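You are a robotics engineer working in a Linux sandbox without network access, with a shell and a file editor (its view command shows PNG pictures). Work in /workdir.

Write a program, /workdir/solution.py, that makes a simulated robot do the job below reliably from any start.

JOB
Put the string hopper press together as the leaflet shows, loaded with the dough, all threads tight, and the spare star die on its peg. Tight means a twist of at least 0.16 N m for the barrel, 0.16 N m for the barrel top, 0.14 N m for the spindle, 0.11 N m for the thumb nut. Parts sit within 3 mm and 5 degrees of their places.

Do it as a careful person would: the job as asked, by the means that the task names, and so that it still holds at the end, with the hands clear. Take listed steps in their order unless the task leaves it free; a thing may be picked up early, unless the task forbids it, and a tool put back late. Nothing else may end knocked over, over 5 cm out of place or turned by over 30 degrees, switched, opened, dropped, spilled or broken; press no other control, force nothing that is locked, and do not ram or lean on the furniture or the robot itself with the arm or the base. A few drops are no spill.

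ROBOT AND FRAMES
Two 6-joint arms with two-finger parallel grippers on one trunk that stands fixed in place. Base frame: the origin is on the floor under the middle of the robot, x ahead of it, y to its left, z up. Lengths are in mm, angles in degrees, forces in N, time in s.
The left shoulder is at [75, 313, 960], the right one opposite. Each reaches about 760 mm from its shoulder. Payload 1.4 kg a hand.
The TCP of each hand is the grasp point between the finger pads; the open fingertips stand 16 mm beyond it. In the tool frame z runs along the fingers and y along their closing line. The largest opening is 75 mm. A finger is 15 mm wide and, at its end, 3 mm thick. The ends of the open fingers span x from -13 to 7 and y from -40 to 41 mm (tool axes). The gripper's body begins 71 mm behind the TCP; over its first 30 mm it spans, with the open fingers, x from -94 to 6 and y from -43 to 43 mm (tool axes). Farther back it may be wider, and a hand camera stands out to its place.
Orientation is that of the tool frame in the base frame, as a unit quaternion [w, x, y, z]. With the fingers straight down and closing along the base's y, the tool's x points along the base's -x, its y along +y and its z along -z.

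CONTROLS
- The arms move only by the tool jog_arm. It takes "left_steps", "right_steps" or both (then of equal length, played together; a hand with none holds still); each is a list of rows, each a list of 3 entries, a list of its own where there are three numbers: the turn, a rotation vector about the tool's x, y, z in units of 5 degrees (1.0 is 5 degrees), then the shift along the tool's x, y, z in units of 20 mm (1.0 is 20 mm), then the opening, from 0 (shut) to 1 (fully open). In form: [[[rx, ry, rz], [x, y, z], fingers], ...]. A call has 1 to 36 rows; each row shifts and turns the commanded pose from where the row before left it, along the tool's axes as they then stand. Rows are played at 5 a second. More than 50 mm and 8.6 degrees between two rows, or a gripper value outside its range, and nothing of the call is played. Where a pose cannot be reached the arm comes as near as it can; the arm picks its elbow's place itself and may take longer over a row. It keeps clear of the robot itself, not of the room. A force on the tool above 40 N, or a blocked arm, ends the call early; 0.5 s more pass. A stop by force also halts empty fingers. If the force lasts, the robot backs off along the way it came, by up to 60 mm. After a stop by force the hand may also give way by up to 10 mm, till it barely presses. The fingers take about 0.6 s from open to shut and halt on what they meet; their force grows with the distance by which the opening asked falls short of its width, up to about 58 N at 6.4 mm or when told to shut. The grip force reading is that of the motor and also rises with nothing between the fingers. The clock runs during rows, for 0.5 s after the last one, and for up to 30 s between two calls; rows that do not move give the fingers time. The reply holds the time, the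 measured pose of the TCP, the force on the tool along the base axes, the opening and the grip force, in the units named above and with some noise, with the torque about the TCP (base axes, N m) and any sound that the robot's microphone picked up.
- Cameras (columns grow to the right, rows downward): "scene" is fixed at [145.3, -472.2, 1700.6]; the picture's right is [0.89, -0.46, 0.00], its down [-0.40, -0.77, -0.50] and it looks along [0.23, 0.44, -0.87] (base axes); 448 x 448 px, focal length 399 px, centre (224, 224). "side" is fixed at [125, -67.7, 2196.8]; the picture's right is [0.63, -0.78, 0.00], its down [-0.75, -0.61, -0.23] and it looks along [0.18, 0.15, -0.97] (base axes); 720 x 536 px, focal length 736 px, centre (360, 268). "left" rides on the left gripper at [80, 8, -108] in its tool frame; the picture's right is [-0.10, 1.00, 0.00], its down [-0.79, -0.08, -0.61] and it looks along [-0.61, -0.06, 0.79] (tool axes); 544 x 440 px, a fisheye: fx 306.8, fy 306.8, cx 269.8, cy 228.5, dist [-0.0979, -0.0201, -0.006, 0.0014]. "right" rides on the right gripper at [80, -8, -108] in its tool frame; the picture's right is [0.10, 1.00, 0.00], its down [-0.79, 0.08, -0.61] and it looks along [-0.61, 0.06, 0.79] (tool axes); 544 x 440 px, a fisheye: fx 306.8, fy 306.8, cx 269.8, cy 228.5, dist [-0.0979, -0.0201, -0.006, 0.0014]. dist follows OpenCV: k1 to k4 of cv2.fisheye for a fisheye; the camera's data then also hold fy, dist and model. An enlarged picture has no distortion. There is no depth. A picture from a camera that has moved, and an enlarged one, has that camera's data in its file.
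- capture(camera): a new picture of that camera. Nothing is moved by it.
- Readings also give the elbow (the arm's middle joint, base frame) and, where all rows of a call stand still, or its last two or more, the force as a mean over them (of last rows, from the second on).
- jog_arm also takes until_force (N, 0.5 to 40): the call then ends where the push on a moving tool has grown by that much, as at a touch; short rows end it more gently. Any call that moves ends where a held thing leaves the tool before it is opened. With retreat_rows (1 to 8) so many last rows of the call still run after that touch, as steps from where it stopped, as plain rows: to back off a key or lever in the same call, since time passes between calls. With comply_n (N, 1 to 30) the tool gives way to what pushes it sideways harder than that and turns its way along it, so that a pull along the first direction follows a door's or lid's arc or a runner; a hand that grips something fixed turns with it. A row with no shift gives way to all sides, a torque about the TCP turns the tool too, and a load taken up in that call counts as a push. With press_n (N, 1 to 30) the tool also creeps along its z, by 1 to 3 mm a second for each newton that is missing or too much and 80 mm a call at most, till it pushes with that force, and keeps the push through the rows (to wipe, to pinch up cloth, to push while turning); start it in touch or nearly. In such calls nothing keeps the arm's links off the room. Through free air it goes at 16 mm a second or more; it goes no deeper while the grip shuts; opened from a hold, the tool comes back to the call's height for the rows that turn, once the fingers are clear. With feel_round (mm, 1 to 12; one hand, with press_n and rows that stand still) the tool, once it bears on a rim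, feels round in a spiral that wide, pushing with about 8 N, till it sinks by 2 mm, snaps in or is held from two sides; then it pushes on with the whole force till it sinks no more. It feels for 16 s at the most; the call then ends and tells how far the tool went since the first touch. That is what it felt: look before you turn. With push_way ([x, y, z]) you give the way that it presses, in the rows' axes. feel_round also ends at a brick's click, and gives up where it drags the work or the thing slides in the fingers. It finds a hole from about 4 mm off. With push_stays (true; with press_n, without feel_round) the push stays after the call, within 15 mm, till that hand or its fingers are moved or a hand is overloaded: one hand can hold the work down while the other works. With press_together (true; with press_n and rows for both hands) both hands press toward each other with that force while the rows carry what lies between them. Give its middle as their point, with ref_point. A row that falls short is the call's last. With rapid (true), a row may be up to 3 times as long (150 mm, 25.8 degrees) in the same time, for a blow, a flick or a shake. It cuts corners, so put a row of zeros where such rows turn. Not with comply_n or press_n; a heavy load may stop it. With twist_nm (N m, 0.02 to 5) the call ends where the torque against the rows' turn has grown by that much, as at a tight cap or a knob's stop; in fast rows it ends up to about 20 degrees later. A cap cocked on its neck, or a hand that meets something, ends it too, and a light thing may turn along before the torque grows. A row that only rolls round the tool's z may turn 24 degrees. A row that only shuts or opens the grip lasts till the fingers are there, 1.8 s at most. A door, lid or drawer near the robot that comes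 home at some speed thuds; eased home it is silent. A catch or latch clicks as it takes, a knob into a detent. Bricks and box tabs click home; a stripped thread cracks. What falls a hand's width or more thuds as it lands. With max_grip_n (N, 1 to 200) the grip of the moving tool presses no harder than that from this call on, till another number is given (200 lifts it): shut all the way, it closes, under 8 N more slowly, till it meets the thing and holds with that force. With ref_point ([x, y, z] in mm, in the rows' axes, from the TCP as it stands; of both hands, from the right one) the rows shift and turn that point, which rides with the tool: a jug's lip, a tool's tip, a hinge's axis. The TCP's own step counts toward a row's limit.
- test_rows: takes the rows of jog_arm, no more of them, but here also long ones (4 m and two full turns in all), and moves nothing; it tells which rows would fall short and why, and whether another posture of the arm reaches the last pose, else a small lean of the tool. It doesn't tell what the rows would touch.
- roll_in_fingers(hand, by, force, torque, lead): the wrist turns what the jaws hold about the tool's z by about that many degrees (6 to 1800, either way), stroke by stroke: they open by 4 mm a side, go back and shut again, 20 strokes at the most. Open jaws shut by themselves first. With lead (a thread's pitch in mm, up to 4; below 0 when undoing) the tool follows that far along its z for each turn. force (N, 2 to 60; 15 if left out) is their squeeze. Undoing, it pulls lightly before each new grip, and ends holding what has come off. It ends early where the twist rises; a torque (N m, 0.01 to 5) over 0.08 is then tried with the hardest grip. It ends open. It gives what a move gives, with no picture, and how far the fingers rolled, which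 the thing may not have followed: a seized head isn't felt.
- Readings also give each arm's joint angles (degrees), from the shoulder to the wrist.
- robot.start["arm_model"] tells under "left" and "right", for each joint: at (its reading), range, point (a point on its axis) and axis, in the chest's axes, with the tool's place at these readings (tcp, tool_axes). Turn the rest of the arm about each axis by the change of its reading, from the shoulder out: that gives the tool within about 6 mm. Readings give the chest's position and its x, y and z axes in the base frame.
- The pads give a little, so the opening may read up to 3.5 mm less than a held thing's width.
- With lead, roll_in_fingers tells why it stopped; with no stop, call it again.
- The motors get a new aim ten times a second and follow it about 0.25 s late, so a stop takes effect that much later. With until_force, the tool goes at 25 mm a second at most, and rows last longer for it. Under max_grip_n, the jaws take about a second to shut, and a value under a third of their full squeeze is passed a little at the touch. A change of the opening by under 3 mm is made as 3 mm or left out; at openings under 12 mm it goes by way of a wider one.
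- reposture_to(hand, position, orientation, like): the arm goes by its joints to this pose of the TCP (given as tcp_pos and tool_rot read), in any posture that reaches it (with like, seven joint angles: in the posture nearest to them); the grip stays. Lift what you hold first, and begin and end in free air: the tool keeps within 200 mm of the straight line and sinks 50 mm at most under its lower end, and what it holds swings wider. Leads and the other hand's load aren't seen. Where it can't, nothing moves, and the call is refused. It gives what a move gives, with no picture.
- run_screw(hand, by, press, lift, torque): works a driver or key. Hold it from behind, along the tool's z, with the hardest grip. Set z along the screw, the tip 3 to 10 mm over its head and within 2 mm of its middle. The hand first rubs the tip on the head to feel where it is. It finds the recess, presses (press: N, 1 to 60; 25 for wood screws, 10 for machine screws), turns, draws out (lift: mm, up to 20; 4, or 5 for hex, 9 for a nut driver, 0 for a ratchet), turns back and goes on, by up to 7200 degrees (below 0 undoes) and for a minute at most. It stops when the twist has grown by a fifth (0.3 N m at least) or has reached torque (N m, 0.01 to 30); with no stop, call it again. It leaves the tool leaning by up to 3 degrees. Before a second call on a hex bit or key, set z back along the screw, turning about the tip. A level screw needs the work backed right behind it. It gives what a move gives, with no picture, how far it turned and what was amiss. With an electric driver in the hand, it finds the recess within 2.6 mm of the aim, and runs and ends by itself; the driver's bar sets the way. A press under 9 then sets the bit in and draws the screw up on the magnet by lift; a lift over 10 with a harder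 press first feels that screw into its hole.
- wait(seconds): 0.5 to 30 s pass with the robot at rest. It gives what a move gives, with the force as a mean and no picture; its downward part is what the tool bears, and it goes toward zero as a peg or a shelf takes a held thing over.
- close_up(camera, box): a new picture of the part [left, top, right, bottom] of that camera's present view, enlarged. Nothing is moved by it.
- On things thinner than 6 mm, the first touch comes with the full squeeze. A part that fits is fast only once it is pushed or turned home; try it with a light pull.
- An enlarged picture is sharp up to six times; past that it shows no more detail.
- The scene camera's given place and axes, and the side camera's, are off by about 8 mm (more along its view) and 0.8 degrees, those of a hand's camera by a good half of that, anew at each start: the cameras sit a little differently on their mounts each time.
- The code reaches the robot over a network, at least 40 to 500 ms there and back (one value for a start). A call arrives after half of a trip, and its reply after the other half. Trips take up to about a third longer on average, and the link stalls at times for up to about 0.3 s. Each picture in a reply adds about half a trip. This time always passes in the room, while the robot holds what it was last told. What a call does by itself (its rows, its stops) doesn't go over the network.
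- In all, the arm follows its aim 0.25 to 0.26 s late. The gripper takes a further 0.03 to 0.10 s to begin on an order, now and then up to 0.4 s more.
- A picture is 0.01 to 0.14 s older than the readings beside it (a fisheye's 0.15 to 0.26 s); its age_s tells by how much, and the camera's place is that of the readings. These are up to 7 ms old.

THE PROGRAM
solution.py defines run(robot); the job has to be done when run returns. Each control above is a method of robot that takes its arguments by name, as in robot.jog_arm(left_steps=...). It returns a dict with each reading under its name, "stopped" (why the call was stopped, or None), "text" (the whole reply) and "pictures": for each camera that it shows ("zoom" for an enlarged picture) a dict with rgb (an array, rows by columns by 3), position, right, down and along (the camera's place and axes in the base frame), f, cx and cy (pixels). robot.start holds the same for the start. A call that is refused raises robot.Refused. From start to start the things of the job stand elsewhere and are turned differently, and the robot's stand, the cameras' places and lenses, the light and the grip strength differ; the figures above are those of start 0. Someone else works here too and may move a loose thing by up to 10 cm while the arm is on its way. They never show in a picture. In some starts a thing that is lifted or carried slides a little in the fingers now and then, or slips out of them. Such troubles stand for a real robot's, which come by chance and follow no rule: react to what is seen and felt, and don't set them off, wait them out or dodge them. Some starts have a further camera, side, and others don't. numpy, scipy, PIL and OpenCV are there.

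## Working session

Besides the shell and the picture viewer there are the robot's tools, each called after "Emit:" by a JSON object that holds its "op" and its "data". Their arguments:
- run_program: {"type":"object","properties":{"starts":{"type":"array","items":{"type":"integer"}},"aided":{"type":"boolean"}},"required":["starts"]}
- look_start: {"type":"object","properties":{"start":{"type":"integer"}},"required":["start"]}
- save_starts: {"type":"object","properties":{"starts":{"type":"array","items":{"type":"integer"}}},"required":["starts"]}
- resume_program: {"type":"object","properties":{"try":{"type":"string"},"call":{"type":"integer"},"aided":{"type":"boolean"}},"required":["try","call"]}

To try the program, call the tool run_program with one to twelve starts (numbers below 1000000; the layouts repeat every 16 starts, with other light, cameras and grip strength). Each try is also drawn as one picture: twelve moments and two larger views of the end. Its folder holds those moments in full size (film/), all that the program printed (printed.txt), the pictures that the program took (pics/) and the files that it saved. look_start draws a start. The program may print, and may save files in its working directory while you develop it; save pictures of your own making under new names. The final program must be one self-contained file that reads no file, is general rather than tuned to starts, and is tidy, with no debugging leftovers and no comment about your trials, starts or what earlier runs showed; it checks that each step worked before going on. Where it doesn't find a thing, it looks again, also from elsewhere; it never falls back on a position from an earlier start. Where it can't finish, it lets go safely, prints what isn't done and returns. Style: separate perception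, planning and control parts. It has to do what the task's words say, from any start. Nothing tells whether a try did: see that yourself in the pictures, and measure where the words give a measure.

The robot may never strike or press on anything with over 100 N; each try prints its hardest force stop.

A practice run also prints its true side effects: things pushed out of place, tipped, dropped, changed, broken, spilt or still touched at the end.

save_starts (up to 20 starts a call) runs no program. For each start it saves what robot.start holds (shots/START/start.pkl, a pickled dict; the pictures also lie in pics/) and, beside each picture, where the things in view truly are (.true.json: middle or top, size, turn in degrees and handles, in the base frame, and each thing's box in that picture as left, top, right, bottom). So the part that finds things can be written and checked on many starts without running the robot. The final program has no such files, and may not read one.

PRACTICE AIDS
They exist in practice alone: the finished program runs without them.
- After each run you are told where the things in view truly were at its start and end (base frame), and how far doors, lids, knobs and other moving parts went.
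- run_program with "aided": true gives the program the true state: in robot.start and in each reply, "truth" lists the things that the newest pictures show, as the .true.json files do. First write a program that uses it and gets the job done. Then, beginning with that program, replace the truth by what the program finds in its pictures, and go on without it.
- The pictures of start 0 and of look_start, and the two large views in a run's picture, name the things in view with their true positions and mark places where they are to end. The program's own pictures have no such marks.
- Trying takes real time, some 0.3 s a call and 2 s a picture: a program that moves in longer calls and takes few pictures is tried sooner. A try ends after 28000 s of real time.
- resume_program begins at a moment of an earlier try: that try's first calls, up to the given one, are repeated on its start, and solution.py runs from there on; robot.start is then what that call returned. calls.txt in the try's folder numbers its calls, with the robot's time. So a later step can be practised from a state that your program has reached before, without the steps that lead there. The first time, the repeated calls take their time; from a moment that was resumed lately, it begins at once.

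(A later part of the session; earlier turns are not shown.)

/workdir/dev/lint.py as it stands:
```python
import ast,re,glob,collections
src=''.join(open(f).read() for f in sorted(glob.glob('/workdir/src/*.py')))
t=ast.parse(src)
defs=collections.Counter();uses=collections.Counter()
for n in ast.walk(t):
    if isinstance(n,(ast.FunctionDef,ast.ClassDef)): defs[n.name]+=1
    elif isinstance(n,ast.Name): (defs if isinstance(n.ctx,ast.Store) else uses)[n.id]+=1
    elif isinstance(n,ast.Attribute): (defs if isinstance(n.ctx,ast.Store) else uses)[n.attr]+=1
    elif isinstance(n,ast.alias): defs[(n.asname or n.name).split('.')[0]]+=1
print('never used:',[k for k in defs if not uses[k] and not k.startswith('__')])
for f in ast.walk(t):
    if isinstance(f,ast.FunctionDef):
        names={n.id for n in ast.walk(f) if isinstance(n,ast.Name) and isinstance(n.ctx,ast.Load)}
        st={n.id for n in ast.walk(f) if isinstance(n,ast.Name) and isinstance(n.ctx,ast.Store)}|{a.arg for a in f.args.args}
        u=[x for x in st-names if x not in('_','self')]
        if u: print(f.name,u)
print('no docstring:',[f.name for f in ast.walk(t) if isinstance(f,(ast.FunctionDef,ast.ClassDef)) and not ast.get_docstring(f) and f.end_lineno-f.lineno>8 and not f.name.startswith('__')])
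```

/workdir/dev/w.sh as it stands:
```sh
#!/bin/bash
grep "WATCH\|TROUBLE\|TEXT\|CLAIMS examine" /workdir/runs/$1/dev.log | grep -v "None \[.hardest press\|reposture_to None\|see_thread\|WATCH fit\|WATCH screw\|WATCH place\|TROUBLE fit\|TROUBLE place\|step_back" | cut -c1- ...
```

Emit:
{"op": "resume_program", "data": {"try": "083_start161", "call": 141, "aided": true}}

```text
start 161: the program ran to its end; ended at 330 s after 80 calls; force stops 0; side effects: none; picture: runs/089_start161/film.png
truly, at the start (base frame, mm): press stand middle [513.0, 50.0, 761.0], turned -79.0 degrees; brass die middle [312.0, 243.0, 735.0], turned -87.0 degrees; star die middle [307.0, 348.0, 735.0], turned -87.0 degrees; dough roll middle [386.0, 327.0, 751.0], turned -103.0 degrees; piston middle [303.0, -156.0, 736.0], turned -88.0 degrees; cross handle middle [380.0, -203.0, 731.0], turned -88.0 degrees; barrel middle [457.0, -150.0, 765.0], turned -88.0 degrees; barrel top middle [432.0, 233.0, 742.0], turned 72.0 degrees; spindle middle [462.0, -255.0, 769.0], turned -88.0 degrees; thumb nut middle [307.0, -261.0, 736.0], turned -88.0 degrees; parts tray middle [380.0, -213.0, 733.0], turned -88.0 degrees; parts tray middle [374.0, 306.0, 727.0], turned -87.0 degrees; leaflet middle [720.0, 109.0, 853.0], turned -92.0 degrees
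truly, at the end (base frame, mm): press stand middle [323.0, 33.0, 761.0], turned -88.0 degrees; brass die middle [324.0, 8.0, 800.0], turned -127.0 degrees; star die middle [320.0, 97.0, 741.0], turned -45.0 degrees; dough roll middle [386.0, 327.0, 751.0], turned -103.0 degrees; piston middle [303.0, -156.0, 736.0], turned -88.0 degrees; cross handle middle [380.0, -203.0, 731.0], turned -88.0 degrees; barrel middle [457.0, -150.0, 765.0], turned -88.0 degrees; barrel top middle [432.0, 233.0, 742.0], turned 72.0 degrees; spindle middle [462.0, -255.0, 769.0], turned -88.0 degrees; thumb nut middle [307.0, -261.0, 736.0], turned -88.0 degrees; parts tray middle [380.0, -213.0, 733.0], turned -88.0 degrees; parts tray middle [374.0, 306.0, 727.0], turned -87.0 degrees; leaflet middle [720.0, 109.0, 853.0], turned -92.0 degrees
Attempt 1 to fit the die failed: the brass die is not to be seen in the hand.
Attempt 2 to fit the die failed: a move was stopped: stopped in row 6 (left hand): the held thing left the tool; the commanded pose is now the measured one.
calls 221 off [ 0. -0.] z 79 yaw -39 tilt 0 stand [324.   8.] -88
```

```bash
cd /workdir && dev/w.sh 089_start161 170 | head -20; grep "nudge_die" runs/089_start161/dev.log | sed 's/lag.*gap/gap/' | cut -c1-130
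```

```text
[144] WATCH bring brass die  off [-13. 237.] z 14 yaw -2 tilt 0 stand [324.   8.] -88 -48.40297234331347
[144] WATCH OFFSET (0, -7)
[173] TROUBLE put_in brass die the brass die is not to be seen in the hand ([311.0, 245.0, 735.0], [734.0, 737.0], -90.0, 0)
[182] CLAIMS examine brass die 1.00 lean 0 bearing 0 at [316. 238. 729.] ([311.0, 245.0, 735.0], [734.0, 737.0], -90.0, 0)
[182] WATCH locate brass die  off [-13. 237.] z 14 yaw -2 tilt 0 stand [324.   8.] -88 
[189] TEXT jog_arm stopped in row 6 (left hand): the held thing left the tool; the commanded pose is now the measured one ['stopped in row 6 (left hand): the held thing l
[190] TROUBLE take brass die a move was stopped: stopped in row 6 (left hand): the held thing left the tool; the commanded pose is now the measured one ([309.0, 245.0, 73
[200] CLAIMS examine brass die 1.00 lean 0 bearing 0 at [313. 238. 730.] ([309.0, 245.0, 735.0], [734.0, 737.0], -91.0, 0)
[200] WATCH locate brass die  off [-15. 237.] z 14 yaw -3 tilt 0 stand [324.   8.] -88 
[207] WATCH take brass die  off [-17. 236.] z 32 yaw -3 tilt 0 stand [324.   8.] -88 
[210] WATCH bring brass die  off [ 0. -0.] z 98 yaw -38 tilt 0 stand [324.   8.] -88 -78.43767042425355
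[210] WATCH OFFSET (0, 0)
[218] WATCH put_in brass die  off [-1.  2.] z 89 yaw -38 tilt 0 stand [324.   8.] -88 
[221] WATCH confirm brass die est z 79.0 off [ 0. -0.] z 79 yaw -39 tilt 0 stand [324.   8.] -88 
```

```bash
cd /workdir; wc -l src/*.py; python3 dev/lint.py; awk 'length>100' src/*.py | head; ls runs | tail -5; cat dev/x70.py; cat dev/build.sh dev/res.sh
```

```text
    25 src/00_head.py
   312 src/10_geometry.py
   209 src/20_models.py
    41 src/25_chain.py
   275 src/30_fit.py
   167 src/32_search.py
   103 src/34_reckon.py
   331 src/36_world.py
   415 src/40_plan.py
   329 src/50_arm.py
   647 src/60_job.py
  2854 total
never used: ['run', '_']
edges ['eye']
hides ['eye']
no docstring: ['stand_shapes', 'note']
085_start151
086_start161
087_start161
088_start161
089_start161
@guarded
def run(robot):
    job=restore(robot,'/workdir/runs/083_start161/cp0141_take_die.pkl');w=job.world
    offs=[OFFSET];seat=Job.over_seat
    put=Job.put_in
    def put_in(s,arm,yaw):
        off=offs.pop(0) if offs and arm.held is BRASS_DIE else (0,0);log('WATCH OFFSET',off)
        Job.over_seat=lambda s,k,l:seat(s,k,l)+(*off,0)
        try: put(s,arm,yaw)
        finally: Job.over_seat=seat
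    Job.put_in=put_in
    try: job.persist('to fit the die',job.fit,BRASS_DIE)
    except Trouble as t: say('Stopped',t)
    say('calls',CALLS[0],rel(BRASS_DIE))
ATTEMPTS=7
OFFSET=(0,-7)
#!/bin/bash
cd /workdir; cat src/*.py dev/hooks.py "$1" > solution.py; python3 -m py_compile solution.py
#!/bin/bash
# usage: dev/res.sh runs/X/cpNNNN_....pkl [last part word]  -> solution.py goes on from that checkpoint
cat > /workdir/dev/res_driver.py <<P
@guarded
def run(robot):
    job=restore(robot,'/workdir/$1');last='$2'
    todo=[k for k in PARTS if k not in job.world.fitted]
    if '_place_' in '$1': todo=[list(job.world.fitted)[-1]]+todo
    try:
        if '_prepare_' in '$1': job.draw_stand_near()
        for k in todo:
            job.world.tried.clear();job.persist('to fit the '+k.name,job.fit,k)
            if last and k.name.endswith(last): break
    except (Trouble,robot.Refused) as t: say('Stopped',t)
    job.withdraw();say('calls',CALLS[0])
P
/workdir/dev/build.sh dev/res_driver.py
```

```bash
cd /workdir; cat src/60_job.py
```

```text
# ======================================================================
# Control: the job
# ======================================================================

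# Looks at the stand from which an arm learns its errors: distance, turn, tilt and roll.
LESSONS = ((290, 0, 10, 0), (250, 55, 5, 0), (330, 25, 30, 12), (250, -55, 5, 0),
           (330, -25, 30, -12), (220, 0, 20, 0))
# Places to look for parts from: ahead, aside of the stand's first place, and the hand's turn.
SURVEY_SPOTS = ((470, 265, 0), (370, 265, 0), (470, 200, 25), (520, 320, -25), (400, 60, 0))
# The tray on which each part is looked for first.
TRAYS = {kind: "left" if kind in (STAR_DIE, BRASS_DIE, DOUGH, TOP) else "right" for kind in PARTS}
# The loose parts that are in the way of the next one unless they lie in their seats.
UNDERLIES = {BARREL: BRASS_DIE, TOP: PISTON, NUT: HANDLE}
ATTEMPTS = 14
DRAG = 11.0             # about what it takes to slide the stand
SCREW_PUSH = 2.0
LAST_STRETCH = 45.0     # the end of a thread, which is turned in small steps
FIRM_TWIST = 1.8 * max(kind.tight for kind in PARTS)


class Job:
    """Does the leaflet's steps one by one, and checks each by sight or by feel."""

    def __init__(self, robot):
        self.robot = robot
        chest = pose(robot.start["chest position"])
        reckoner = Reckoner({side: Chain(robot.start["arm_model"][side], chest) for side in SIDES})
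        self.arms = {side: Arm(robot, side, reckoner) for side in SIDES}
        self.world = World(reckoner)
        self.middle = 0.0       # the y of the stand as it was found, between the two trays
        self.berth = np.zeros(3)                # where the stand was after it was last slid
        self.parked = set()
        self.working = self.arms[SIDES[0]]      # the arm that has moved last

    # Getting about

    def travel(self, arm, joints):
        """Takes the arm through free air to a posture."""
        if joints is None:
            raise Trouble("a pose is out of reach")
        self.parked.discard(arm)
        self.working = arm
        arm.relax()
        arm.follow(free_path(self.world, arm, joints))

    @staticmethod
    def slide(arm, goal, speed=12.0, whole=True):
        """Takes the hand straight to a pose."""
        arm.follow(straight_path(arm, goal, whole=whole), speed)

    def park(self, arm):
        yaw = 25 * np.sign(arm.foot[1])
        tip = arm.foot * (1, 1, 0) + 270 * heading(yaw) + UP * (self.world.table + 230)
        if arm not in self.parked:
            self.travel(arm, reach(arm, hand_pose(tip, yaw, 10)))
            self.parked.add(arm)

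    def make_room(self, arm):
        """Takes the other arm out of this one's way."""
        for other in self.arms.values():
            if other is not arm:
                self.park(other)

    def nearer_arm(self):
        return min(self.arms.values(), key=lambda arm: norm(arm.foot - self.world.stand[:3, 3]))

    def back_out(self, arm, distance=30.0):
        """Draws the open hand back along its fingers."""
        self.slide(arm, backed(arm.tool, distance), whole=False)

    # Getting to know the table

    def spot_stand(self):
        """Finds the stand roughly, in the pictures at hand or else from new places."""
        world, pictures = self.world, self.robot.start["pictures"]
        frame = world.find_stand(
            *(View(picture) for name, picture in pictures.items() if name not in SIDES),
            *(arm.place_view(View(pictures[side])) for side, arm in self.arms.items()))
        for arm in self.arms.values():
            if frame is None:
                self.travel(arm, vantage(world, arm, np.array([480, 0, world.table]), 400))
                frame = world.find_stand(arm.look())
                self.park(arm)
        if frame is None:
            raise Trouble("the stand is not to be seen")
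        world.reckoner.put_stand(frame)

    def see_press(self, arm, points, doubted=None, slide=4.0):
        """Looks at the press and corrects the hand's pose by it, searching for it if need be."""
        world = self.world
        view = arm.look(points if not arm.held else np.vstack([points, *arm.load().hulls()]))
        if arm.held and not fit_hold(arm, view, [world.press()]):
            raise Trouble(f"the {arm.held.name} is not to be seen in the hand")
        if world.fix_hand(arm, view, doubted, slide):
            return view
        view = arm.look() if view.dist is None else view
        if world.fix_hand(arm, view, doubted, slide, world.find_stand(view)):
            return view
        raise Trouble("the stand is not to be seen")

    def learn_arm(self, arm):
        """Looks at the stand from several sides, which shows the arm's and the camera's errors."""
        world, mounted, learnt = self.world, False, 0
        fingers = np.vstack([finger_cut(i, FULL_GAP, side) for i in (0, 1) for side in (-1, 1)])
        arm.asked_gap = FULL_GAP
        self.make_room(arm)
        for distance, *stance in LESSONS:
            with suppress(Trouble):
                plate = apply(world.stand, (PLATE[0], 0, 30))
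                self.travel(arm, vantage(world, arm, plate, distance, *stance))
                mounted = mounted or fit_camera_mount(arm, arm.look(apply(arm.tool, 1.2 * fingers)))
                if mounted and not learnt:
                    view = arm.look()
                    world.fix_hand(arm, view, slide=20, guess=world.find_stand(view))
                if mounted:
                    corners = np.vstack(world.press().hulls())
                    self.see_press(arm, corners, slide=8 if learnt > 2 else 20)
                    learnt += 1
        if learnt < 3:
            raise Trouble(f"the {arm.side} arm could not be measured")

    def survey(self, arm, kinds, upset=None):
        """Looks over the table from one place after another till these parts are found.

        Doubtful sightings are enlarged, as are those of a part that may have fallen over.
        """
        world, side = self.world, np.sign(arm.foot[1])
        arm.asked_gap = FULL_GAP
        for x, y, turn in SURVEY_SPOTS:
            point = np.array([x, self.middle + side * y, world.table])
            joints = vantage(world, arm, point, 370, side * turn, tilt=5, below=24)
            if joints is None:
                continue
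            self.travel(arm, joints)
            view = arm.look()
            world.map_bare_table(view)
            world.find_parts(view, upset)
            for kind in kinds:
                if kind in world.loose and (kind is upset or not world.knows(kind)):
                    points = around(apply(world.loose[kind], UP * kind.height / 2),
                                    max(kind.radius, kind.height / 2) + 20)
                    if view.shows(points).all() and arm.frame(points):
                        world.examine(arm.look(points), kind, upset)
            if all(map(world.knows, kinds)):
                return

    def look_before_stand(self, arm):
        """Looks where the table is bare between the stand and the robot."""
        world = self.world
        self.make_room(arm)
        self.travel(arm, vantage(world, arm, world.stand[:3, 3] - (110, 0, 0), 370, 0, 0, 0, 20))
        world.map_bare_table(arm.look())

    def look_round(self, arm):
        self.look_before_stand(arm)
        self.survey(arm, [kind for kind in PARTS if TRAYS[kind] == arm.side])

    def prepare(self):
        self.persist("to find the stand", self.spot_stand)
        for arm in reversed(self.arms.values()):
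            self.persist(f"to measure the {arm.side} arm", self.learn_arm, arm)
        self.middle = self.world.stand[1, 3]
        for arm in self.arms.values():
            self.persist("to find the parts", self.look_round, arm)

    def hover_over_ring(self, arm):
        """Brings the open hand over the stand's ring. Returns its bearing and its tilt."""
        world = self.world
        for _ in range(3):
            tip = apply(world.stand, UP * STAND.grip.height)
            yaws = rate_yaws(arm, tip)
            _, yaw, tilt = min(((*best_yaw(world, arm, tip, yaws, tilt, FULL_GAP, 35), tilt)
                                for tilt in range(10, 50, 5)), key=lambda item: item[0])
            if yaw is None:
                raise Trouble("the stand cannot be reached")
            self.travel(arm, reach(arm, hand_pose(tip + UP * 30, yaw, tilt)))
            self.see_press(arm, around(tip, 70))
            if norm(apply(world.stand, UP * STAND.grip.height) - tip) < 10:
                return yaw, tilt
        raise Trouble("the stand is not where it was")

    def drag_stand(self):
        """Takes the stand by its ring and slides it over the table."""
        world, arm = self.world, self.nearer_arm()
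        arm.asked_gap = FULL_GAP
        self.make_room(arm)
        yaw, tilt = self.hover_over_ring(arm)
        shift = plan_drag(world, self.arms)
        if shift is None:
            return
        # The fingers reach round the ring a little, so that the pull wedges it between them.
        behind = -8 * heading(yaw) * (heading(yaw) @ unit(shift))
        goal = hand_pose(apply(world.stand, UP * STAND.grip.height) + behind, yaw, tilt)
        self.slide(arm, shifted(goal, UP * 6))
        arm.settle(goal, FINGERTIP, across=2, height=1.5)
        if arm.close(STAND.grip):
            grasp = inverse(arm.tool) @ world.stand
            path = straight_path(arm, shifted(arm.tool, shift), 18, whole=False)
            arm.pull(path, DRAG * unit(shift))
            world.reckoner.put_stand(arm.tool @ grasp)
        arm.set_gap(FULL_GAP)
        self.back_out(arm, 40)
        self.see_press(arm, around(apply(world.stand, UP * 40), 90), slide=8)

    def draw_stand_near(self):
        """Slides the stand toward the robot, where both hands can work on it from above."""
        with suppress(Trouble):
            for _ in range(4):
                if plan_drag(self.world, self.arms) is not None:
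                    self.persist("to slide the stand", self.drag_stand)
        self.berth = self.world.stand[:3, 3]

    def has_strayed(self):
        """Whether the stand has been moved away while it can still be taken by its ring."""
        ring = self.world.stand[:3, 3]
        farther = max(norm(ring - arm.foot) - norm(self.berth - arm.foot)
                      for arm in self.arms.values())
        return farther > 30 and BARREL not in self.world.fitted

    def fetch_stand_back(self):
        self.put_back(self.working)
        with suppress(Trouble):
            self.look_before_stand(self.nearer_arm())
        self.draw_stand_near()

    # Taking a part

    def see_part(self, arm, kind, *slides):
        """Finds a loose part exactly, if it lies within one of these distances of where it was."""
        world, before = self.world, self.world.loose[kind]
        points = np.vstack(Group(kind.shapes, before).hulls())
        for slide in slides:
            view = arm.look(np.vstack([points + slide + 3, points - slide - 3]))
            if world.fix_part(view, kind, slide):
                if has_fallen(world.loose[kind]) != has_fallen(before):
                    raise Trouble(f"the {kind.name} lies the other way up")
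                return
        world.rethink(view, kind)
        raise Trouble(f"the {kind.name} is not as it was")

    def locate(self, kind):
        """Searches the table for a part, however it lies, on its own tray first."""
        for arm in sorted(self.arms.values(), key=lambda arm: arm.side != TRAYS[kind]):
            if not self.world.knows(kind):
                self.make_room(arm)
                self.survey(arm, [kind], kind)
        if kind not in self.world.loose:
            if kind in self.world.homes:
                self.world.suppose_seated(kind)
            raise Trouble(f"the {kind.name} is not to be seen")

    def take(self, kind, arm, yaw, tilt):
        """Picks a part up."""
        world, grip = self.world, grip_on(kind, self.world.loose[kind])
        hover = hover_height(kind, grip)
        world.tried.append((world.loose[kind][:3, 3], yaw))

        def grasp(above=0.0):
            return shifted(grasp_pose(kind, world.loose[kind], yaw, tilt), UP * above)

        self.make_room(arm)
        arm.asked_gap = grip.opening
        self.travel(arm, reach(arm, grasp(hover)))
        self.see_part(arm, kind, 10, 40)
        arm.settle(grasp(hover), FINGERTIP, across=3, height=8, lean=3)
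        self.slide(arm, grasp(1.0))
        for _ in range(3):
            arm.settle(grasp(), FINGERTIP, across=1.3, height=grip.leeway, rounds=8)
            self.see_part(arm, kind, 3)
            miss = arm.miss(grasp(), FINGERTIP)
            if norm(miss[:2]) < 2.0 and abs(miss[2]) < grip.leeway + 0.5:
                break
        if not arm.close(grip):
            raise Trouble(f"the fingers did not close on the {kind.name}")
        frame = world.remove(kind)
        arm.take_hold(kind, frame)
        place = footing(kind, frame)
        arm.source = place, hand_yaw(arm.tool), tilt if has_fallen(frame) else None
        self.slide(arm, shifted(arm.tool, UP * (35 if kind.holder else 18)), whole=False)

    def put_back(self, arm):
        """Sets the held part down on the table."""
        if not arm.held:
            return
        kind, goal = arm.held, resting_pose(arm, *arm.source)
        rise = UP * min(hover_height(kind, arm.grip), 35)
        if reach(arm, shifted(goal, rise)) is None:
            goal = arm.taken_at
        standing = not has_fallen(goal @ arm.hold)
        self.travel(arm, reach(arm, shifted(goal, rise), margin=1))
        for level in (26, 1) if kind.holder and standing else (6, 1):
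            self.slide(arm, shifted(goal, UP * level), speed=6)
            arm.settle(shifted(goal, UP * level), arm.hold[:3, 3], across=0.8, rounds=8)
        if arm.source[2] is None:
            self.world.restore(kind, righted(goal @ arm.hold))
        self.let_go(arm)

    def let_go(self, arm):
        arm.held = None
        arm.set_gap(arm.grip.width + 10)
        self.back_out(arm)

    # Bringing it to its seat

    def over_seat(self, kind, level):
        """The point over a part's seat at this height from the table."""
        return apply(self.world.stand, (*kind.seat[:2], level))

    def level(self, arm):
        """The height of the held part's underside from the table."""
        return arm.load().position[2] - self.world.table

    def bring(self, arm):
        """Carries the part to some way over its mouth. Returns the hand's bearing there."""
        world, kind = self.world, arm.held
        tilt = hand_tilt(carrying_pose(arm, arm.load().position, hand_yaw(arm.tool)))
        for _ in range(3):
            point = self.over_seat(kind, kind.mouth + RISE)
            yaw = plan_seating(world, arm, kind, tilt)[1]
            if yaw is None:
                break
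            self.travel(arm, reach(arm, carrying_pose(arm, point, yaw)))
            self.see_press(arm, around(self.over_seat(kind, kind.mouth - 20), 70))
< truncated lines 326-334 >
...es it to a mouth. Tells if it is so."""
        kind = arm.held

        def goal(level):
            way = -UP if falling else arm.sinking(arm.hold[:3, 3])[0]
            return carrying_pose(arm, self.over_seat(kind, mouth) - way * (level - mouth), yaw)

        if abs(self.level(arm) - mouth - above) > 3:
            self.slide(arm, goal(mouth + above + 1))
        for _ in range(5):
            arm.settle(goal(mouth + above), arm.hold[:3, 3], across=2.5, height=1.8, rounds=6)
            level = max(self.level(arm), mouth + 1)
            arm.settle(goal(level), arm.hold[:3, 3], 0.75 * kind.play, 3, 3, rounds=8)
            self.see_press(arm, around(self.over_seat(kind, mouth), 50), slide=0)
            miss = arm.miss(goal(self.level(arm)), arm.hold[:3, 3])
            if norm(miss[:2]) < kind.play or (self.level(arm) < mouth - 1 and not falling):
                return True
        return False

    def enter(self, arm, yaw, mouth, depth):
        """Lowers the part by some depth into or over a mouth, again and again till it goes."""
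        kind = arm.held
        for turn in (0, 0, 4, -4, 8, -8):
            self.line_up(arm, yaw + turn, mouth)
            check(arm.sink(self.level(arm) - mouth + depth + 1.5))
            self.see_press(arm, around(self.over_seat(kind, mouth), 50), slide=0)
            if self.level(arm) < mouth - 0.45 * depth:
                return
            check(arm.sink(-4))
        raise Trouble(f"the {kind.name} does not go in")

    def put_in(self, arm, yaw):
        """Takes the part from over its mouth down to where it is let go or its thread begins."""
        kind = arm.held
        if kind is BRASS_DIE:
            # The fingers cannot follow it into its recess, so it falls the last little way.
            over_tips = (arm.load().position - apply(arm.tool, FINGERTIP))[2]
            if not self.line_up(arm, yaw, kind.mouth + max(over_tips, 0), 2.5, falling=True):
                raise Trouble(f"the {kind.name} does not come to rest over its recess")
            return
        self.enter(arm, yaw, kind.mouth, min(kind.mouth - kind.release, 6))
        if kind is HANDLE:
            self.enter(arm, yaw, SQUARE_MOUTH, SQUARE_MOUTH - kind.release)
        elif self.level(arm) > kind.release + 2.5:
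            point = self.over_seat(kind, kind.release)
            self.slide(arm, carrying_pose(arm, point, hand_yaw(arm.tool)), speed=6)

    def place(self, arm):
        """Puts the held part in, starts its thread if it has one, and lets go."""
        self.put_in(arm, self.bring(arm))
        self.count_in(arm, self.start_thread(arm) if arm.held.pitch else 0.0)
        self.let_go(arm)

    def count_in(self, arm, advance=0.0):
        """Counts the held part as in its seat, or as this far down its thread."""
        kind = arm.held
        level = kind.release - advance if kind.pitch else kind.seat[2]
        facing = yaw_of(inverse(self.world.stand) @ arm.load().pose)
        self.world.fitted[kind] = upright(*kind.seat[:2], level, facing)

    def confirm(self, arm, kind, turns=(None, 30, -30)):
        """Looks whether a part lies in its seat: from where the hand is, then from other sides."""
        world, point, places = self.world, self.over_seat(kind, kind.release), []
        for turn in turns:
            with suppress(Trouble):
                if turn is not None:
                    self.travel(arm, vantage(world, arm, point, 240, turn, below=6))
                view = self.see_press(arm, around(point, 60), kind)
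                place, seated = world.find_in_seat(view, kind)
                if seated:
                    return
                places.append(place)
        if not places:
            raise Trouble("the press is not to be seen")
        world.unseat(kind, next((place for place in places if place is not None), None))
        raise Trouble(f"the {kind.name} is not in its seat")

    def nudge_die(self):
        """Pushes the brass die, which lies askew on the ring, home by closing the hand over it."""
        world, aside = self.world, self.world.off_seat(BRASS_DIE)
        arm, yaw, tilt = plan_nudge(world, self.arms.values(), bearing(aside))
        self.make_room(arm)
        arm.asked_gap = FULL_GAP
        for level in (RING_TOP + 30, RING_TOP + 8, RING_TOP + 1.5):
            goal = hand_pose(self.over_seat(BRASS_DIE, level + tilt / 15), yaw, tilt)
            if level > RING_TOP + 20:
                self.travel(arm, reach(arm, goal))
            else:
                self.slide(arm, goal)
                arm.settle(goal, FINGERTIP, across=1, height=0.8, rounds=8)
            self.see_press(arm, around(self.over_seat(BRASS_DIE, 60), 70))
        arm.settle(hand_pose(self.over_seat(BRASS_DIE, level + tilt / 15), yaw, tilt), FINGERTIP,
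                   across=1, height=0.8, rounds=8)
        arm.set_gap(BRASS_DIE.grip.width - 3, 8)
        arm.set_gap(FULL_GAP)
        self.back_out(arm)
        world.suppose_seated(BRASS_DIE)

    # Threads

    def turn(self, arm, aim, angle, pitch=0.0, push=0.0, **options):
        """Turns the hand about the press's axis, from the pose it aims at, along a thread.

        Returns the new aim and the angle that was turned, which is less after a stop.
        """
        def screwed(by):
            return shifted(turned(aim, UP * by, self.world.stand[:3, 3]), UP * by * pitch / 360)

        angles = np.linspace(0, angle, 2 + int(abs(angle) / 8))
        if arm.swing([screwed(by) for by in angles], push, **options):
            angle = angle / 2 + wrap(hand_yaw(arm.tool) - hand_yaw(aim) - angle / 2)
        return screwed(angle), angle

    def start_thread(self, arm):
        """Gives the held part its first stroke. Returns how far down that takes it."""
        kind = arm.held
        aim = carrying_pose(arm, self.over_seat(kind, kind.release), hand_yaw(arm.tool))
        stroke = max(stroke_range(self.world, arm, aim)[0], -LONGEST_STROKE)
        angle = self.turn(arm, aim, stroke, kind.pitch, SCREW_PUSH, twist_nm=0.15)[1]
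        if not arm.feels() or angle > 0.5 * stroke:
            raise Trouble(f"the {kind.name} does not take its thread")
        arm.relax()
        return -angle * kind.pitch / 360

    def grip_point(self, kind):
        return apply(self.world.stand @ self.world.fitted[kind], UP * kind.twirl.height)

    def see_thread(self, arm, kind):
        view = self.see_press(arm, around(self.grip_point(kind) - UP * 20, 60), kind)
        if not self.world.fix_height(view, kind):
            raise Trouble(f"the {kind.name} is not to be seen on its thread")

    def wind(self, arm, kind, yaw, tilt):
        """Turns the open hand round a part on its thread to a bearing."""
        tip = self.grip_point(kind) + UP * 3 * (kind is NUT)
        now = hand_yaw(arm.tool), hand_tilt(arm.tool)
        straight = outward(arm, tip)
        change = np.array([wrap(yaw - straight) - wrap(now[0] - straight), tilt - now[1]])
        shares = np.linspace(0, 1, 2 + int(norm(change) / 8))
        check(arm.swing([hand_pose(tip, *(now + share * change)) for share in shares]))

    def grip_anew(self, arm, kind, yaw, tilt, look):
        """Winds the open hand back and grips a part on its thread."""
        arm.relax()
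        self.wind(arm, kind, yaw, tilt)
        if look:
            self.see_thread(arm, kind)
        arm.settle(hand_pose(self.grip_point(kind), yaw, tilt), FINGERTIP, across=2.5,
                   height=kind.twirl.leeway + 1, lean=3, rounds=4)
        if not arm.close(kind.twirl):
            raise Trouble(f"the fingers did not close on the {kind.name}")

    def tighten(self, arm, kind, stroke, idle):
        """Turns on in small steps till the twist is firm, or as firm as grip and stand allow.

        idle is what the twist reads in free turning. Tells if the part is tight.
        """
        aim, twists = arm.tool, [0.0]
        while stroke < 0:
            aim, angle = self.turn(arm, aim, -4 if twists[-1] < 0.06 else -2, kind.pitch)
            stroke -= min(angle, -1)
            twists.append(arm.twist - idle)
            reached = np.convolve(twists, (0.5, 0.5), "valid")
            yielding = len(reached) > 8 and reached[-6:].max() < reached[:-6].max() + 0.02
            if reached[-1] > FIRM_TWIST or (yielding and reached.max() > 1.3 * kind.tight):
                self.turn(arm, aim, 1.5, kind.pitch)
                return True
        return False

    def run_down(self, arm, kind, running, tightening):
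        """Turns a part down its thread stroke by stroke, and tightens it.

        Each of the two kinds of stroke has a tilt and two end bearings. The tightening begins
        where the part is nearly home, or where the strokes stall.
        """
        frame, idle, stalls = self.world.fitted[kind], [], 0
        for count in range(60):
            left = (frame[2, 3] - kind.seat[2]) * 360 / kind.pitch - LAST_STRETCH
            loose = left > 10 and stalls < 2
            tilt, low, high = running if loose else tightening
            if not loose:
                high = min(high, (low + high) / 2 + 40)
            self.grip_anew(arm, kind, high, tilt, look=count % 4 == 3)
            if loose:
                stroke = max(low - high, -left)
                angle = self.turn(arm, arm.tool, stroke, kind.pitch, twist_nm=0.15)[1]
                frame[2, 3] += angle * kind.pitch / 360
                tight, stalls = False, 0 if angle == stroke else stalls + 1
                if not stalls:
                    idle.append(arm.twist)
            else:
                tight, stalls = self.tighten(arm, kind, low - high, np.median(idle or [0.08])), 0
            arm.set_gap(kind.twirl.width + 14)
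            if tight:
                frame[2, 3] = kind.seat[2]
                return
        raise Trouble(f"the {kind.name} does not get tight")

    def screw_home(self, kind):
        """Screws a part that has taken its thread home with the nearer arm."""
        world, arm, hover = self.world, self.nearer_arm(), hover_height(kind, kind.twirl)
        running, tightening = (plan_strokes(world, arm, self.grip_point(kind), wanted, hover)
                               for wanted in (180, 60))
        stance = outward(arm, self.grip_point(kind)), running[0]
        self.make_room(arm)
        arm.asked_gap = kind.twirl.opening
        self.travel(arm, reach(arm, backed(hand_pose(self.grip_point(kind), *stance), hover)))
        self.see_thread(arm, kind)
        self.slide(arm, hand_pose(self.grip_point(kind) + UP * 2, *stance))
        self.run_down(arm, kind, running, tightening)
        self.wind(arm, kind, *stance)
        self.back_out(arm, 20)
        self.confirm(arm, kind)
        if kind is SPINDLE:
            world.fix_square(arm.look(around(self.over_seat(kind, HANDLE.seat[2]), 25)))
        with suppress(Trouble):
            self.back_out(arm, hover - 15)

    # The job as a whole

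    def step_back(self, arm):
        """Brings the hand into free air after a mishap. A part that is still held stays so."""
        if arm in self.parked:
            return
        arm.relax()
        if arm.held and not arm.feels():
            if norm((arm.load().position - self.over_seat(arm.held, 0))[:2]) < 15:
                self.count_in(arm)      # it may have fallen in, which the next attempt checks
            arm.held = None
        with suppress(Trouble):
            if arm.held:
                arm.mishaps += 1
                rise = np.clip(arm.held.mouth + 10 - self.level(arm), 5, 50)
                self.slide(arm, shifted(arm.tool, UP * rise), whole=False)
            else:
                arm.set_gap(max(arm.asked_gap, arm.gap + 10))
                self.back_out(arm)

    def persist(self, aim, step, *arguments):
        """Does a step, and after a mishap does it again."""
        for attempt in range(1, ATTEMPTS + 1):
            try:
                return step(*arguments)
            except (Trouble, self.robot.Refused, *MISREADINGS) as trouble:
                print(f"Attempt {attempt} {aim} failed: {trouble}.")
                self.step_back(self.working)
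        raise Trouble(f"it was not possible {aim}")

    def get_hold_of(self, kind):
        """Returns the arm that holds a part. One that has fallen over is first set up again."""
        world, arms = self.world, self.arms.values()
        for _ in range(5):
            if self.working.held:
                return self.working
            if kind not in world.loose:
                self.locate(kind)
            grasp = plan_grasp(world, arms, kind)
            grasp, release = (grasp, None) if grasp else plan_righting(world, arms, kind)
            if grasp is None:
                world.refute(kind)
                raise Trouble(f"the {kind.name} is out of reach where it seems to be")
            self.take(kind, *grasp)
            if release:
                self.working.source = release
                self.put_back(self.working)
        raise Trouble(f"the {kind.name} does not stay upright")

    def fit(self, kind):
        """Fits one part, going on from wherever a mishap has left it.

        If it has twice failed to go in, it is set down and the part under it is checked again.
        """
        world, under = self.world, UNDERLIES.get(kind)
        if self.working.held and self.working.mishaps > 1:
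            self.put_back(self.working)
            if under in world.fitted:
                self.confirm(self.working, under, (0, 30, -30))
        if under and under not in world.fitted:
            self.fit(under)
        if self.has_strayed():
            self.fetch_stand_back()
        if kind is BRASS_DIE and kind in world.loose and norm(world.off_seat(kind)) < 12:
            self.nudge_die()
        placed = kind in world.fitted
        if not placed:
            self.place(self.get_hold_of(kind))
        if placed or not kind.pitch:
            self.confirm(self.working, kind)
        if kind.pitch:
            self.screw_home(kind)

    def withdraw(self):
        """Sets down what is still held, and takes the hands clear."""
        for arm in (self.working, *self.arms.values()):
            with suppress(Trouble):
                self.persist("to set a part down", self.put_back, arm)
            with suppress(Trouble):
                self.persist("to take a hand clear", self.park, arm)


def run(robot):
    """Does the job, or as much of it as can be done."""
    job, open_parts = Job(robot), list(PARTS)
    try:
        job.prepare()
        job.draw_stand_near()
        while open_parts:
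            job.world.tried.clear()
            job.persist(f"to fit the {open_parts[0].name}", job.fit, open_parts[0])
            del open_parts[0]
        print("The press is together, and the star die is on its peg.")
    except Trouble as trouble:
        print(f"Stopped: {trouble}. Not done:", ", ".join(kind.name for kind in open_parts))
    job.withdraw()
```

```bash
cd /workdir; sed -n 322,338p src/60_job.py; cat src/50_arm.py
```

```text
            if yaw is None:
                break
            self.travel(arm, reach(arm, carrying_pose(arm, point, yaw)))
            self.see_press(arm, around(self.over_seat(kind, kind.mouth - 20), 70))
            if self.has_strayed():
                raise Trouble("the stand has been moved")
            if norm(self.over_seat(kind, kind.mouth + RISE) - point) < 8:
                world.tried.append((point, yaw))
                return yaw
        raise Trouble(f"the {kind.name} cannot be brought to its place")

    def line_up(self, arm, yaw, mouth, above=4.0, falling=False):
        """Holds the part so that sinking, or falling, takes it to a mouth. Tells if it is so."""
        kind = arm.held

        def goal(level):
            way = -UP if falling else arm.sinking(arm.hold[:3, 3])[0]


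# ======================================================================
# Control: one arm with its hand and camera
# ======================================================================

ROW_SHIFT, ROW_TURN, MOST_ROWS = 48.0, 8.4, 36
# The joints trail their orders: by their friction (degrees), and by their load (N m a degree).
FRICTION = np.array([0.3, 0.75, 0.6, 0.45, 0.4, 0.38])
STIFFNESS = np.array([1.4, 1.4, 1.4, 0.175, 0.175, 0.175])
SHOULDER, WRIST = 1, [3, 4]
JOINT_PACE = 6.0        # degrees a row that a joint can keep up with
WARNINGS = ("out of reach", "leant on something")
JOINT_NOISE, TOOL_NOISE = 0.04, np.array([0.07, 0.07, 0.07, 0.06, 0.06, 0.06])


def tool_reading(reply, side):
    w, x, y, z = reply[f"{side}_tool_rot"]
    return pose(reply[f"{side}_tcp_pos"], Rotation.from_quat((x, y, z, w)).as_matrix())


def check(stopped):
    if stopped:
        raise Trouble(f"a move was stopped: {stopped}")


class Arm:
    """Drives an arm by joint angles as they read, and knows where that puts its hand."""

    def __init__(self, robot, side, reckoner):
        self.robot, self.side, self.reckoner = robot, side, reckoner
        self.chain = reckoner.chains[side]
        self.lens = robot.start["pictures"][side]
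        self.mount = inverse(tool_reading(robot.start, side)) @ camera_pose(self.lens)
        self.given_eye = self.mount[:3, 3]
        self.joints = self.read_joints(robot.start)
        self.order = self.joints.copy()
        self.gap = self.asked_gap = min(robot.start[f"{side}_finger_gap"], FULL_GAP)
        self.play, self.twist, self.squeeze = np.zeros(6), 0.0, 0.0
        self.bias = np.zeros(6)                 # the lead that the joints need near this posture
        self.held = self.grip = None            # the part in the hand, and how it is gripped
        self.first_hold = self.hold = None      # its pose in tool axes, as taken and as last seen
        self.source = None                      # the place, bearing and tilt for setting it down
        self.taken_at = None                    # the tool's pose as the fingers closed on it
        self.mishaps = 0                        # how often it has failed to go in since

    # Where the hand is

    def read_joints(self, reply):
        """The joint angles, made finer by the reading of the tool's pose."""
        joints = np.array(reply[f"{self.side}_joint angles"], float)[self.chain.used]
        tool, rates, _ = self.chain.forward(joints)
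        miss = difference(tool_reading(reply, self.side), tool)
        spread = rates @ rates.T + np.diag(TOOL_NOISE / JOINT_NOISE) ** 2
        return joints + rates.T @ np.linalg.solve(spread, miss)

    def forward(self, joints):
        return self.reckoner.forward(self.side, joints, self.play)

    @property
    def tool(self):
        return self.forward(self.joints)[0]

    @property
    def foot(self):
        return self.chain.points[0]

    def load(self):
        """The held part where it is now."""
        return Group(held_shapes(self.held, round(self.gap, 1)), self.tool @ self.hold)

    def lead(self, joints, force=(0, 0, 0)):
        """How far the orders must lead the joints to bear the held part and to exert a force."""
        levers = np.degrees(self.chain.forward(joints)[1][:3]) / 1000
        weight = self.held.weight if self.held else 0.0
        return (force + UP * weight) @ levers / STIFFNESS + self.bias

    @property
    def ease(self):
        """The orders under which the joints stay where they are, with no strain."""
        return self.joints + self.lead(self.joints)

    def ways_since(self, joints):
        """Which way each joint has moved from these angles, if it has."""
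        return np.sign(self.joints - joints) * (np.abs(self.joints - joints) > 0.2)

    def learn_bias(self, ways):
        """Learns from how far the joints, having gone these ways, rest short of their orders."""
        surplus = self.order - self.ease - 0.85 * FRICTION * np.sign(ways)
        self.bias = np.clip(self.bias + 0.25 * surplus * np.abs(ways), -1.2, 1.2)

    # Its camera

    def place_view(self, view):
        view.pose = self.tool @ self.mount
        view.screens = [Group(hand_shapes(self.gap), self.tool)]
        if self.held:
            view.screens.append(self.load())
        return view

    def frame(self, points):
        """The box in the camera's picture that takes in these points, if enlarging it pays."""
        lens = View(self.lens, self.tool @ self.mount)
        size = (lens.width, lens.height)
        pixels = np.clip(lens.project(points), 0, size)
        half = max(np.ptp(pixels, axis=0).max() / 2, 45)
        middle = (pixels.min(0) + pixels.max(0)) / 2
        if half < 150 and norm(middle - lens.centre) + half < 270:
            return [int(c) for c in np.clip([middle - half, middle + half], 0, size).ravel()]
        return None

    def look(self, points=None):
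        """The camera's whole picture, or an enlarged one of these points, with the arm at rest."""
        for _ in range(3):
            corners = None if points is None else self.frame(points)
            if corners:
                view = View(self.robot.close_up(camera=self.side, box=corners)["pictures"]["zoom"])
            else:
                view = View(self.robot.capture(camera=self.side)["pictures"][self.side])
            if norm(apply(self.chain.forward(self.joints)[0], self.given_eye) - view.eye) < 2.5:
                break
            before = self.joints
            self.note(self.robot.wait(seconds=0.5))
            if np.abs(self.joints - before).max() < 0.1:
                break
        return self.place_view(view)

    # Its motions

    def rows_between(self, last, order):
        """The rows from one joint order to the next, each after the order that it ends at."""
        step = inverse(self.chain.forward(last)[0]) @ self.chain.forward(order)[0]
        turn, shift = rotation_vector(step), step[:3, 3]
        if norm(shift) > ROW_SHIFT or norm(turn) > ROW_TURN:
            middle = (last + order) / 2
            return self.rows_between(last, middle) + self.rows_between(middle, order)
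        return [(order, [(turn / 5).tolist(), (shift / 20).tolist(), self.asked_gap / FULL_GAP])]

    def send(self, orders, rest=2, **options):
        """Plays joint orders, a row each, and then rests. Returns why it was stopped, if so."""
        orders = np.clip([*orders, *[orders[-1]] * rest], self.chain.low + 3, self.chain.high - 3)
        rows = [row for last, order in zip([self.order, *orders], orders)
                for row in self.rows_between(last, order)]
        while rows:
            batch, rows = rows[:MOST_ROWS], rows[MOST_ROWS:]
            steps = {f"{self.side}_steps": [row for _, row in batch]}
            reply = self.robot.jog_arm(**steps, **options)
            self.order = batch[-1][0]
            self.note(reply)
            if reply["stopped"]:
                self.order = self.joints.copy()
            stopped = reply["stopped"] or next((w for w in WARNINGS if w in reply["text"]), None)
            if stopped:
                self.renew_order()
                return stopped
        return None

    def renew_order(self):
        """Sets the robot's aim to where the arm is.

        Rows only change the aim, so it is known less well after a stop or after many of them.
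        """
        order = self.ease
        tool = self.chain.forward(order)[0]
        x, y, z, w = Rotation.from_matrix(tool[:3, :3]).as_quat()
        like = np.zeros(7)
        like[self.chain.used] = order
        with suppress(self.robot.Refused):
            reply = self.robot.reposture_to(hand=self.side, position=tool[:3, 3].tolist(),
                                            orientation=[w, x, y, z], like=like.tolist())
            self.order = order
            self.note(reply)

    def note(self, reply):
        before, self.joints = self.joints, self.read_joints(reply)
        self.gap = reply[f"{self.side}_finger_gap"]
        self.squeeze = reply[f"{self.side}_grip_force"]
        self.twist = reply[f"{self.side}_moment"][2]
        moved = self.joints - before
        pull = np.tanh((self.order - self.ease) / 0.15)
        self.play += (pull - self.play) * ramp(np.abs(moved), 0.1, 0.4)
        self.bias *= np.exp(-np.abs(moved).max() / 40)
        self.reckoner.note_motion(self.side, np.abs(moved).max())

    def follow(self, path, speed=35.0, turning=7.0):
        """Goes through these joint angles, leading the joints by what friction holds back.

        speed and turning are the most for one row.
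        """
        path = np.array([self.joints, *path])
        tools = [self.chain.forward(joints)[0] for joints in path]
        steps = np.array([difference(b, a) for a, b in zip(tools, tools[1:])])
        lengths = np.max([np.linalg.norm(steps[:, :3], axis=1) / speed,
                          np.linalg.norm(steps[:, 3:], axis=1) / turning,
                          np.abs(np.diff(path, axis=0)).max(1) / JOINT_PACE], 0) + 1e-6
        ends = np.r_[0, np.cumsum(lengths)]
        count = int(ends[-1]) + 3
        pace = np.minimum(np.minimum(np.arange(count) + 1, count - np.arange(count)), 3)
        marks = np.cumsum(pace) / pace.sum() * ends[-1]
        legs = np.diff(path, axis=0)[np.clip(np.searchsorted(ends, marks) - 1, 0, len(steps) - 1)]
        ways = np.tanh(legs / 0.4)
        stations = np.array([np.interp(marks, ends, column) for column in path.T]).T
        leads = np.array([self.lead(joints) for joints in stations])
        check(self.send(stations + leads + FRICTION * ways))
        self.learn_bias(ways[-1])

    def pull(self, path, force):
        """Drags what is gripped through these joint angles; force is a first guess of the drag.

        Ends early if the thing begins to creep out of the fingers.
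        """
        strain = self.lead(self.joints, force) + FRICTION * np.tanh((path[0] - self.joints) / 0.4)
        widest = self.gap
        for joints in path:
            stopped = self.send(np.linspace(self.order, joints + strain, 3)[1:], rest=1)
            widest = max(widest, self.gap)
            if stopped or self.gap < widest - 0.9:
                break
            strain = strain + 0.6 * (joints - self.joints)
        self.send(np.linspace(self.order, self.ease, 4)[1:])

    def relax(self):
        """Takes the strain off the joints, so that they stay where they are."""
        if self.gap > self.asked_gap + 2:
            self.send([self.ease], rest=0)
        else:
            self.renew_order()

    def miss(self, goal, tip):
        """The twist that brings a point of the hand (tool axes) to where a goal pose puts it."""
        tool = self.tool
        return carry_twist(tool[:3, 3], apply(tool, tip)) @ difference(goal, tool)

    def rates(self, tip):
        """The twist of a point of the hand (tool axes) for a degree of each joint."""
        tool, rates = self.forward(self.joints)[:2]
        return carry_twist(tool[:3, 3], apply(tool, tip)) @ rates

    def correction(self, goal, tip, across, height, lean):
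        """The change of as few joints as will bring a point of the hand near enough to its goal."""
        miss, rates, change = self.miss(goal, tip), self.rates(tip), np.zeros(6)
        if norm(miss[:2]) > 5 + across or abs(miss[2]) > 4 + height or norm(miss[3:]) > lean:
            change = np.linalg.solve(rates, miss)
        elif abs(miss[2]) > height:
            change[[SHOULDER, *WRIST]] = np.linalg.solve(rates[:3, [SHOULDER, *WRIST]], miss[:3])
        elif norm(miss[:2]) > across:
            change[WRIST] = np.linalg.solve(rates[:2, WRIST], miss[:2])
        return change / max(np.abs(change).max() / JOINT_PACE, 1)

    def settle(self, goal, tip, across=0.5, height=1.5, lean=1.5, rounds=12):
        """Brings a point of the hand to its goal in small steps.

        A joint that sticks is led further each time.
        """
        extra, last = np.zeros(6), np.ones(6)
        for count in range(rounds + 1):
            change = self.correction(goal, tip, across, height, lean)
            if count == rounds or not change.any():
                break
            way = np.sign(change) * (np.abs(change) > 0.15 * min(across, 1))
            extra, before = extra * (way == last), self.joints
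            order = self.ease + change * np.abs(way) + way * (0.7 * FRICTION + extra)
            check(self.send([np.where((way == 0) & (last == 0), self.order, order)], rest=1))
            self.learn_bias(self.ways_since(before))
            stuck = np.abs(self.joints - before) < 0.5 * np.abs(change)
            extra, last = (extra + np.maximum(0.3 * FRICTION, 0.15)) * stuck, way
        if count:
            before = self.joints
            self.relax()
            self.learn_bias(self.ways_since(before))

    def sinking(self, tip):
        """How a point of the hand moves for a millimetre's descent by the shoulder alone, and
        the degrees which that takes."""
        way = self.rates(tip)[:3, SHOULDER]
        return way / -way[2], 1 / -way[2]

    def sink(self, depth):
        """Lowers the hand by the shoulder alone: the other joints stick, so it stays in line."""
        turn = depth * self.sinking(FINGERTIP)[1]
        first, last = self.ease, self.ease
        last[SHOULDER] += turn + np.sign(turn) * FRICTION[SHOULDER]
        return self.send(np.linspace(first, last, 2 + int(norm(last - first) / 0.25)))

    def swing(self, tools, push=0.0, **options):
        """Goes through poses that lie a row apart, bearing down with a force."""
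        path = [self.joints]
        for tool in tools:
            path.append(reach(self, tool, path[-1], margin=0.5))
            if path[-1] is None:
                raise Trouble("a pose is out of reach")
        ways = np.tanh(np.diff(path[1:], axis=0) / 0.4)
        return self.send([joints + self.lead(joints, -UP * push) + FRICTION * way
                          for joints, way in zip(path[2:], ways)], **options)

    def set_gap(self, gap, squeeze=None):
        self.asked_gap = float(np.clip(gap, 0, FULL_GAP))
        self.send([self.order], **({"max_grip_n": squeeze} if squeeze else {}))

    def close(self, grip):
        """Closes the fingers on a part. Tells if they feel it.

        If they squeeze a soft part too hard, they open at once and close anew.
        """
        self.grip = grip
        for _ in range(4):
            self.set_gap(grip.width - grip.bite, grip.squeeze)
            if grip.denting is None or self.stays_under(grip.denting):
                return self.feels()
            self.set_gap(grip.opening)
        return False

    def stays_under(self, force):
        """Whether the grip presses with less than a force, now and a moment later."""
        if self.squeeze < force:
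            self.note(self.robot.wait(seconds=0.5))
        return self.squeeze < force

    def take_hold(self, kind, frame):
        """Notes that the fingers have closed on a part at this pose, which centres it."""
        frame = inverse(self.tool) @ frame
        axis = unit(frame[:3, 2] * (1, 0, 1))
        hold = pose(frame[:3, 3], np.c_[np.cross((0, 1, 0), axis), (0, 1, 0), axis])
        hold[1, 3] = 0
        self.held, self.hold, self.first_hold = kind, hold, hold
        self.taken_at, self.mishaps = self.tool, 0

    def feels(self):
        return self.asked_gap + 2 < self.gap < self.grip.width + 2.5
```

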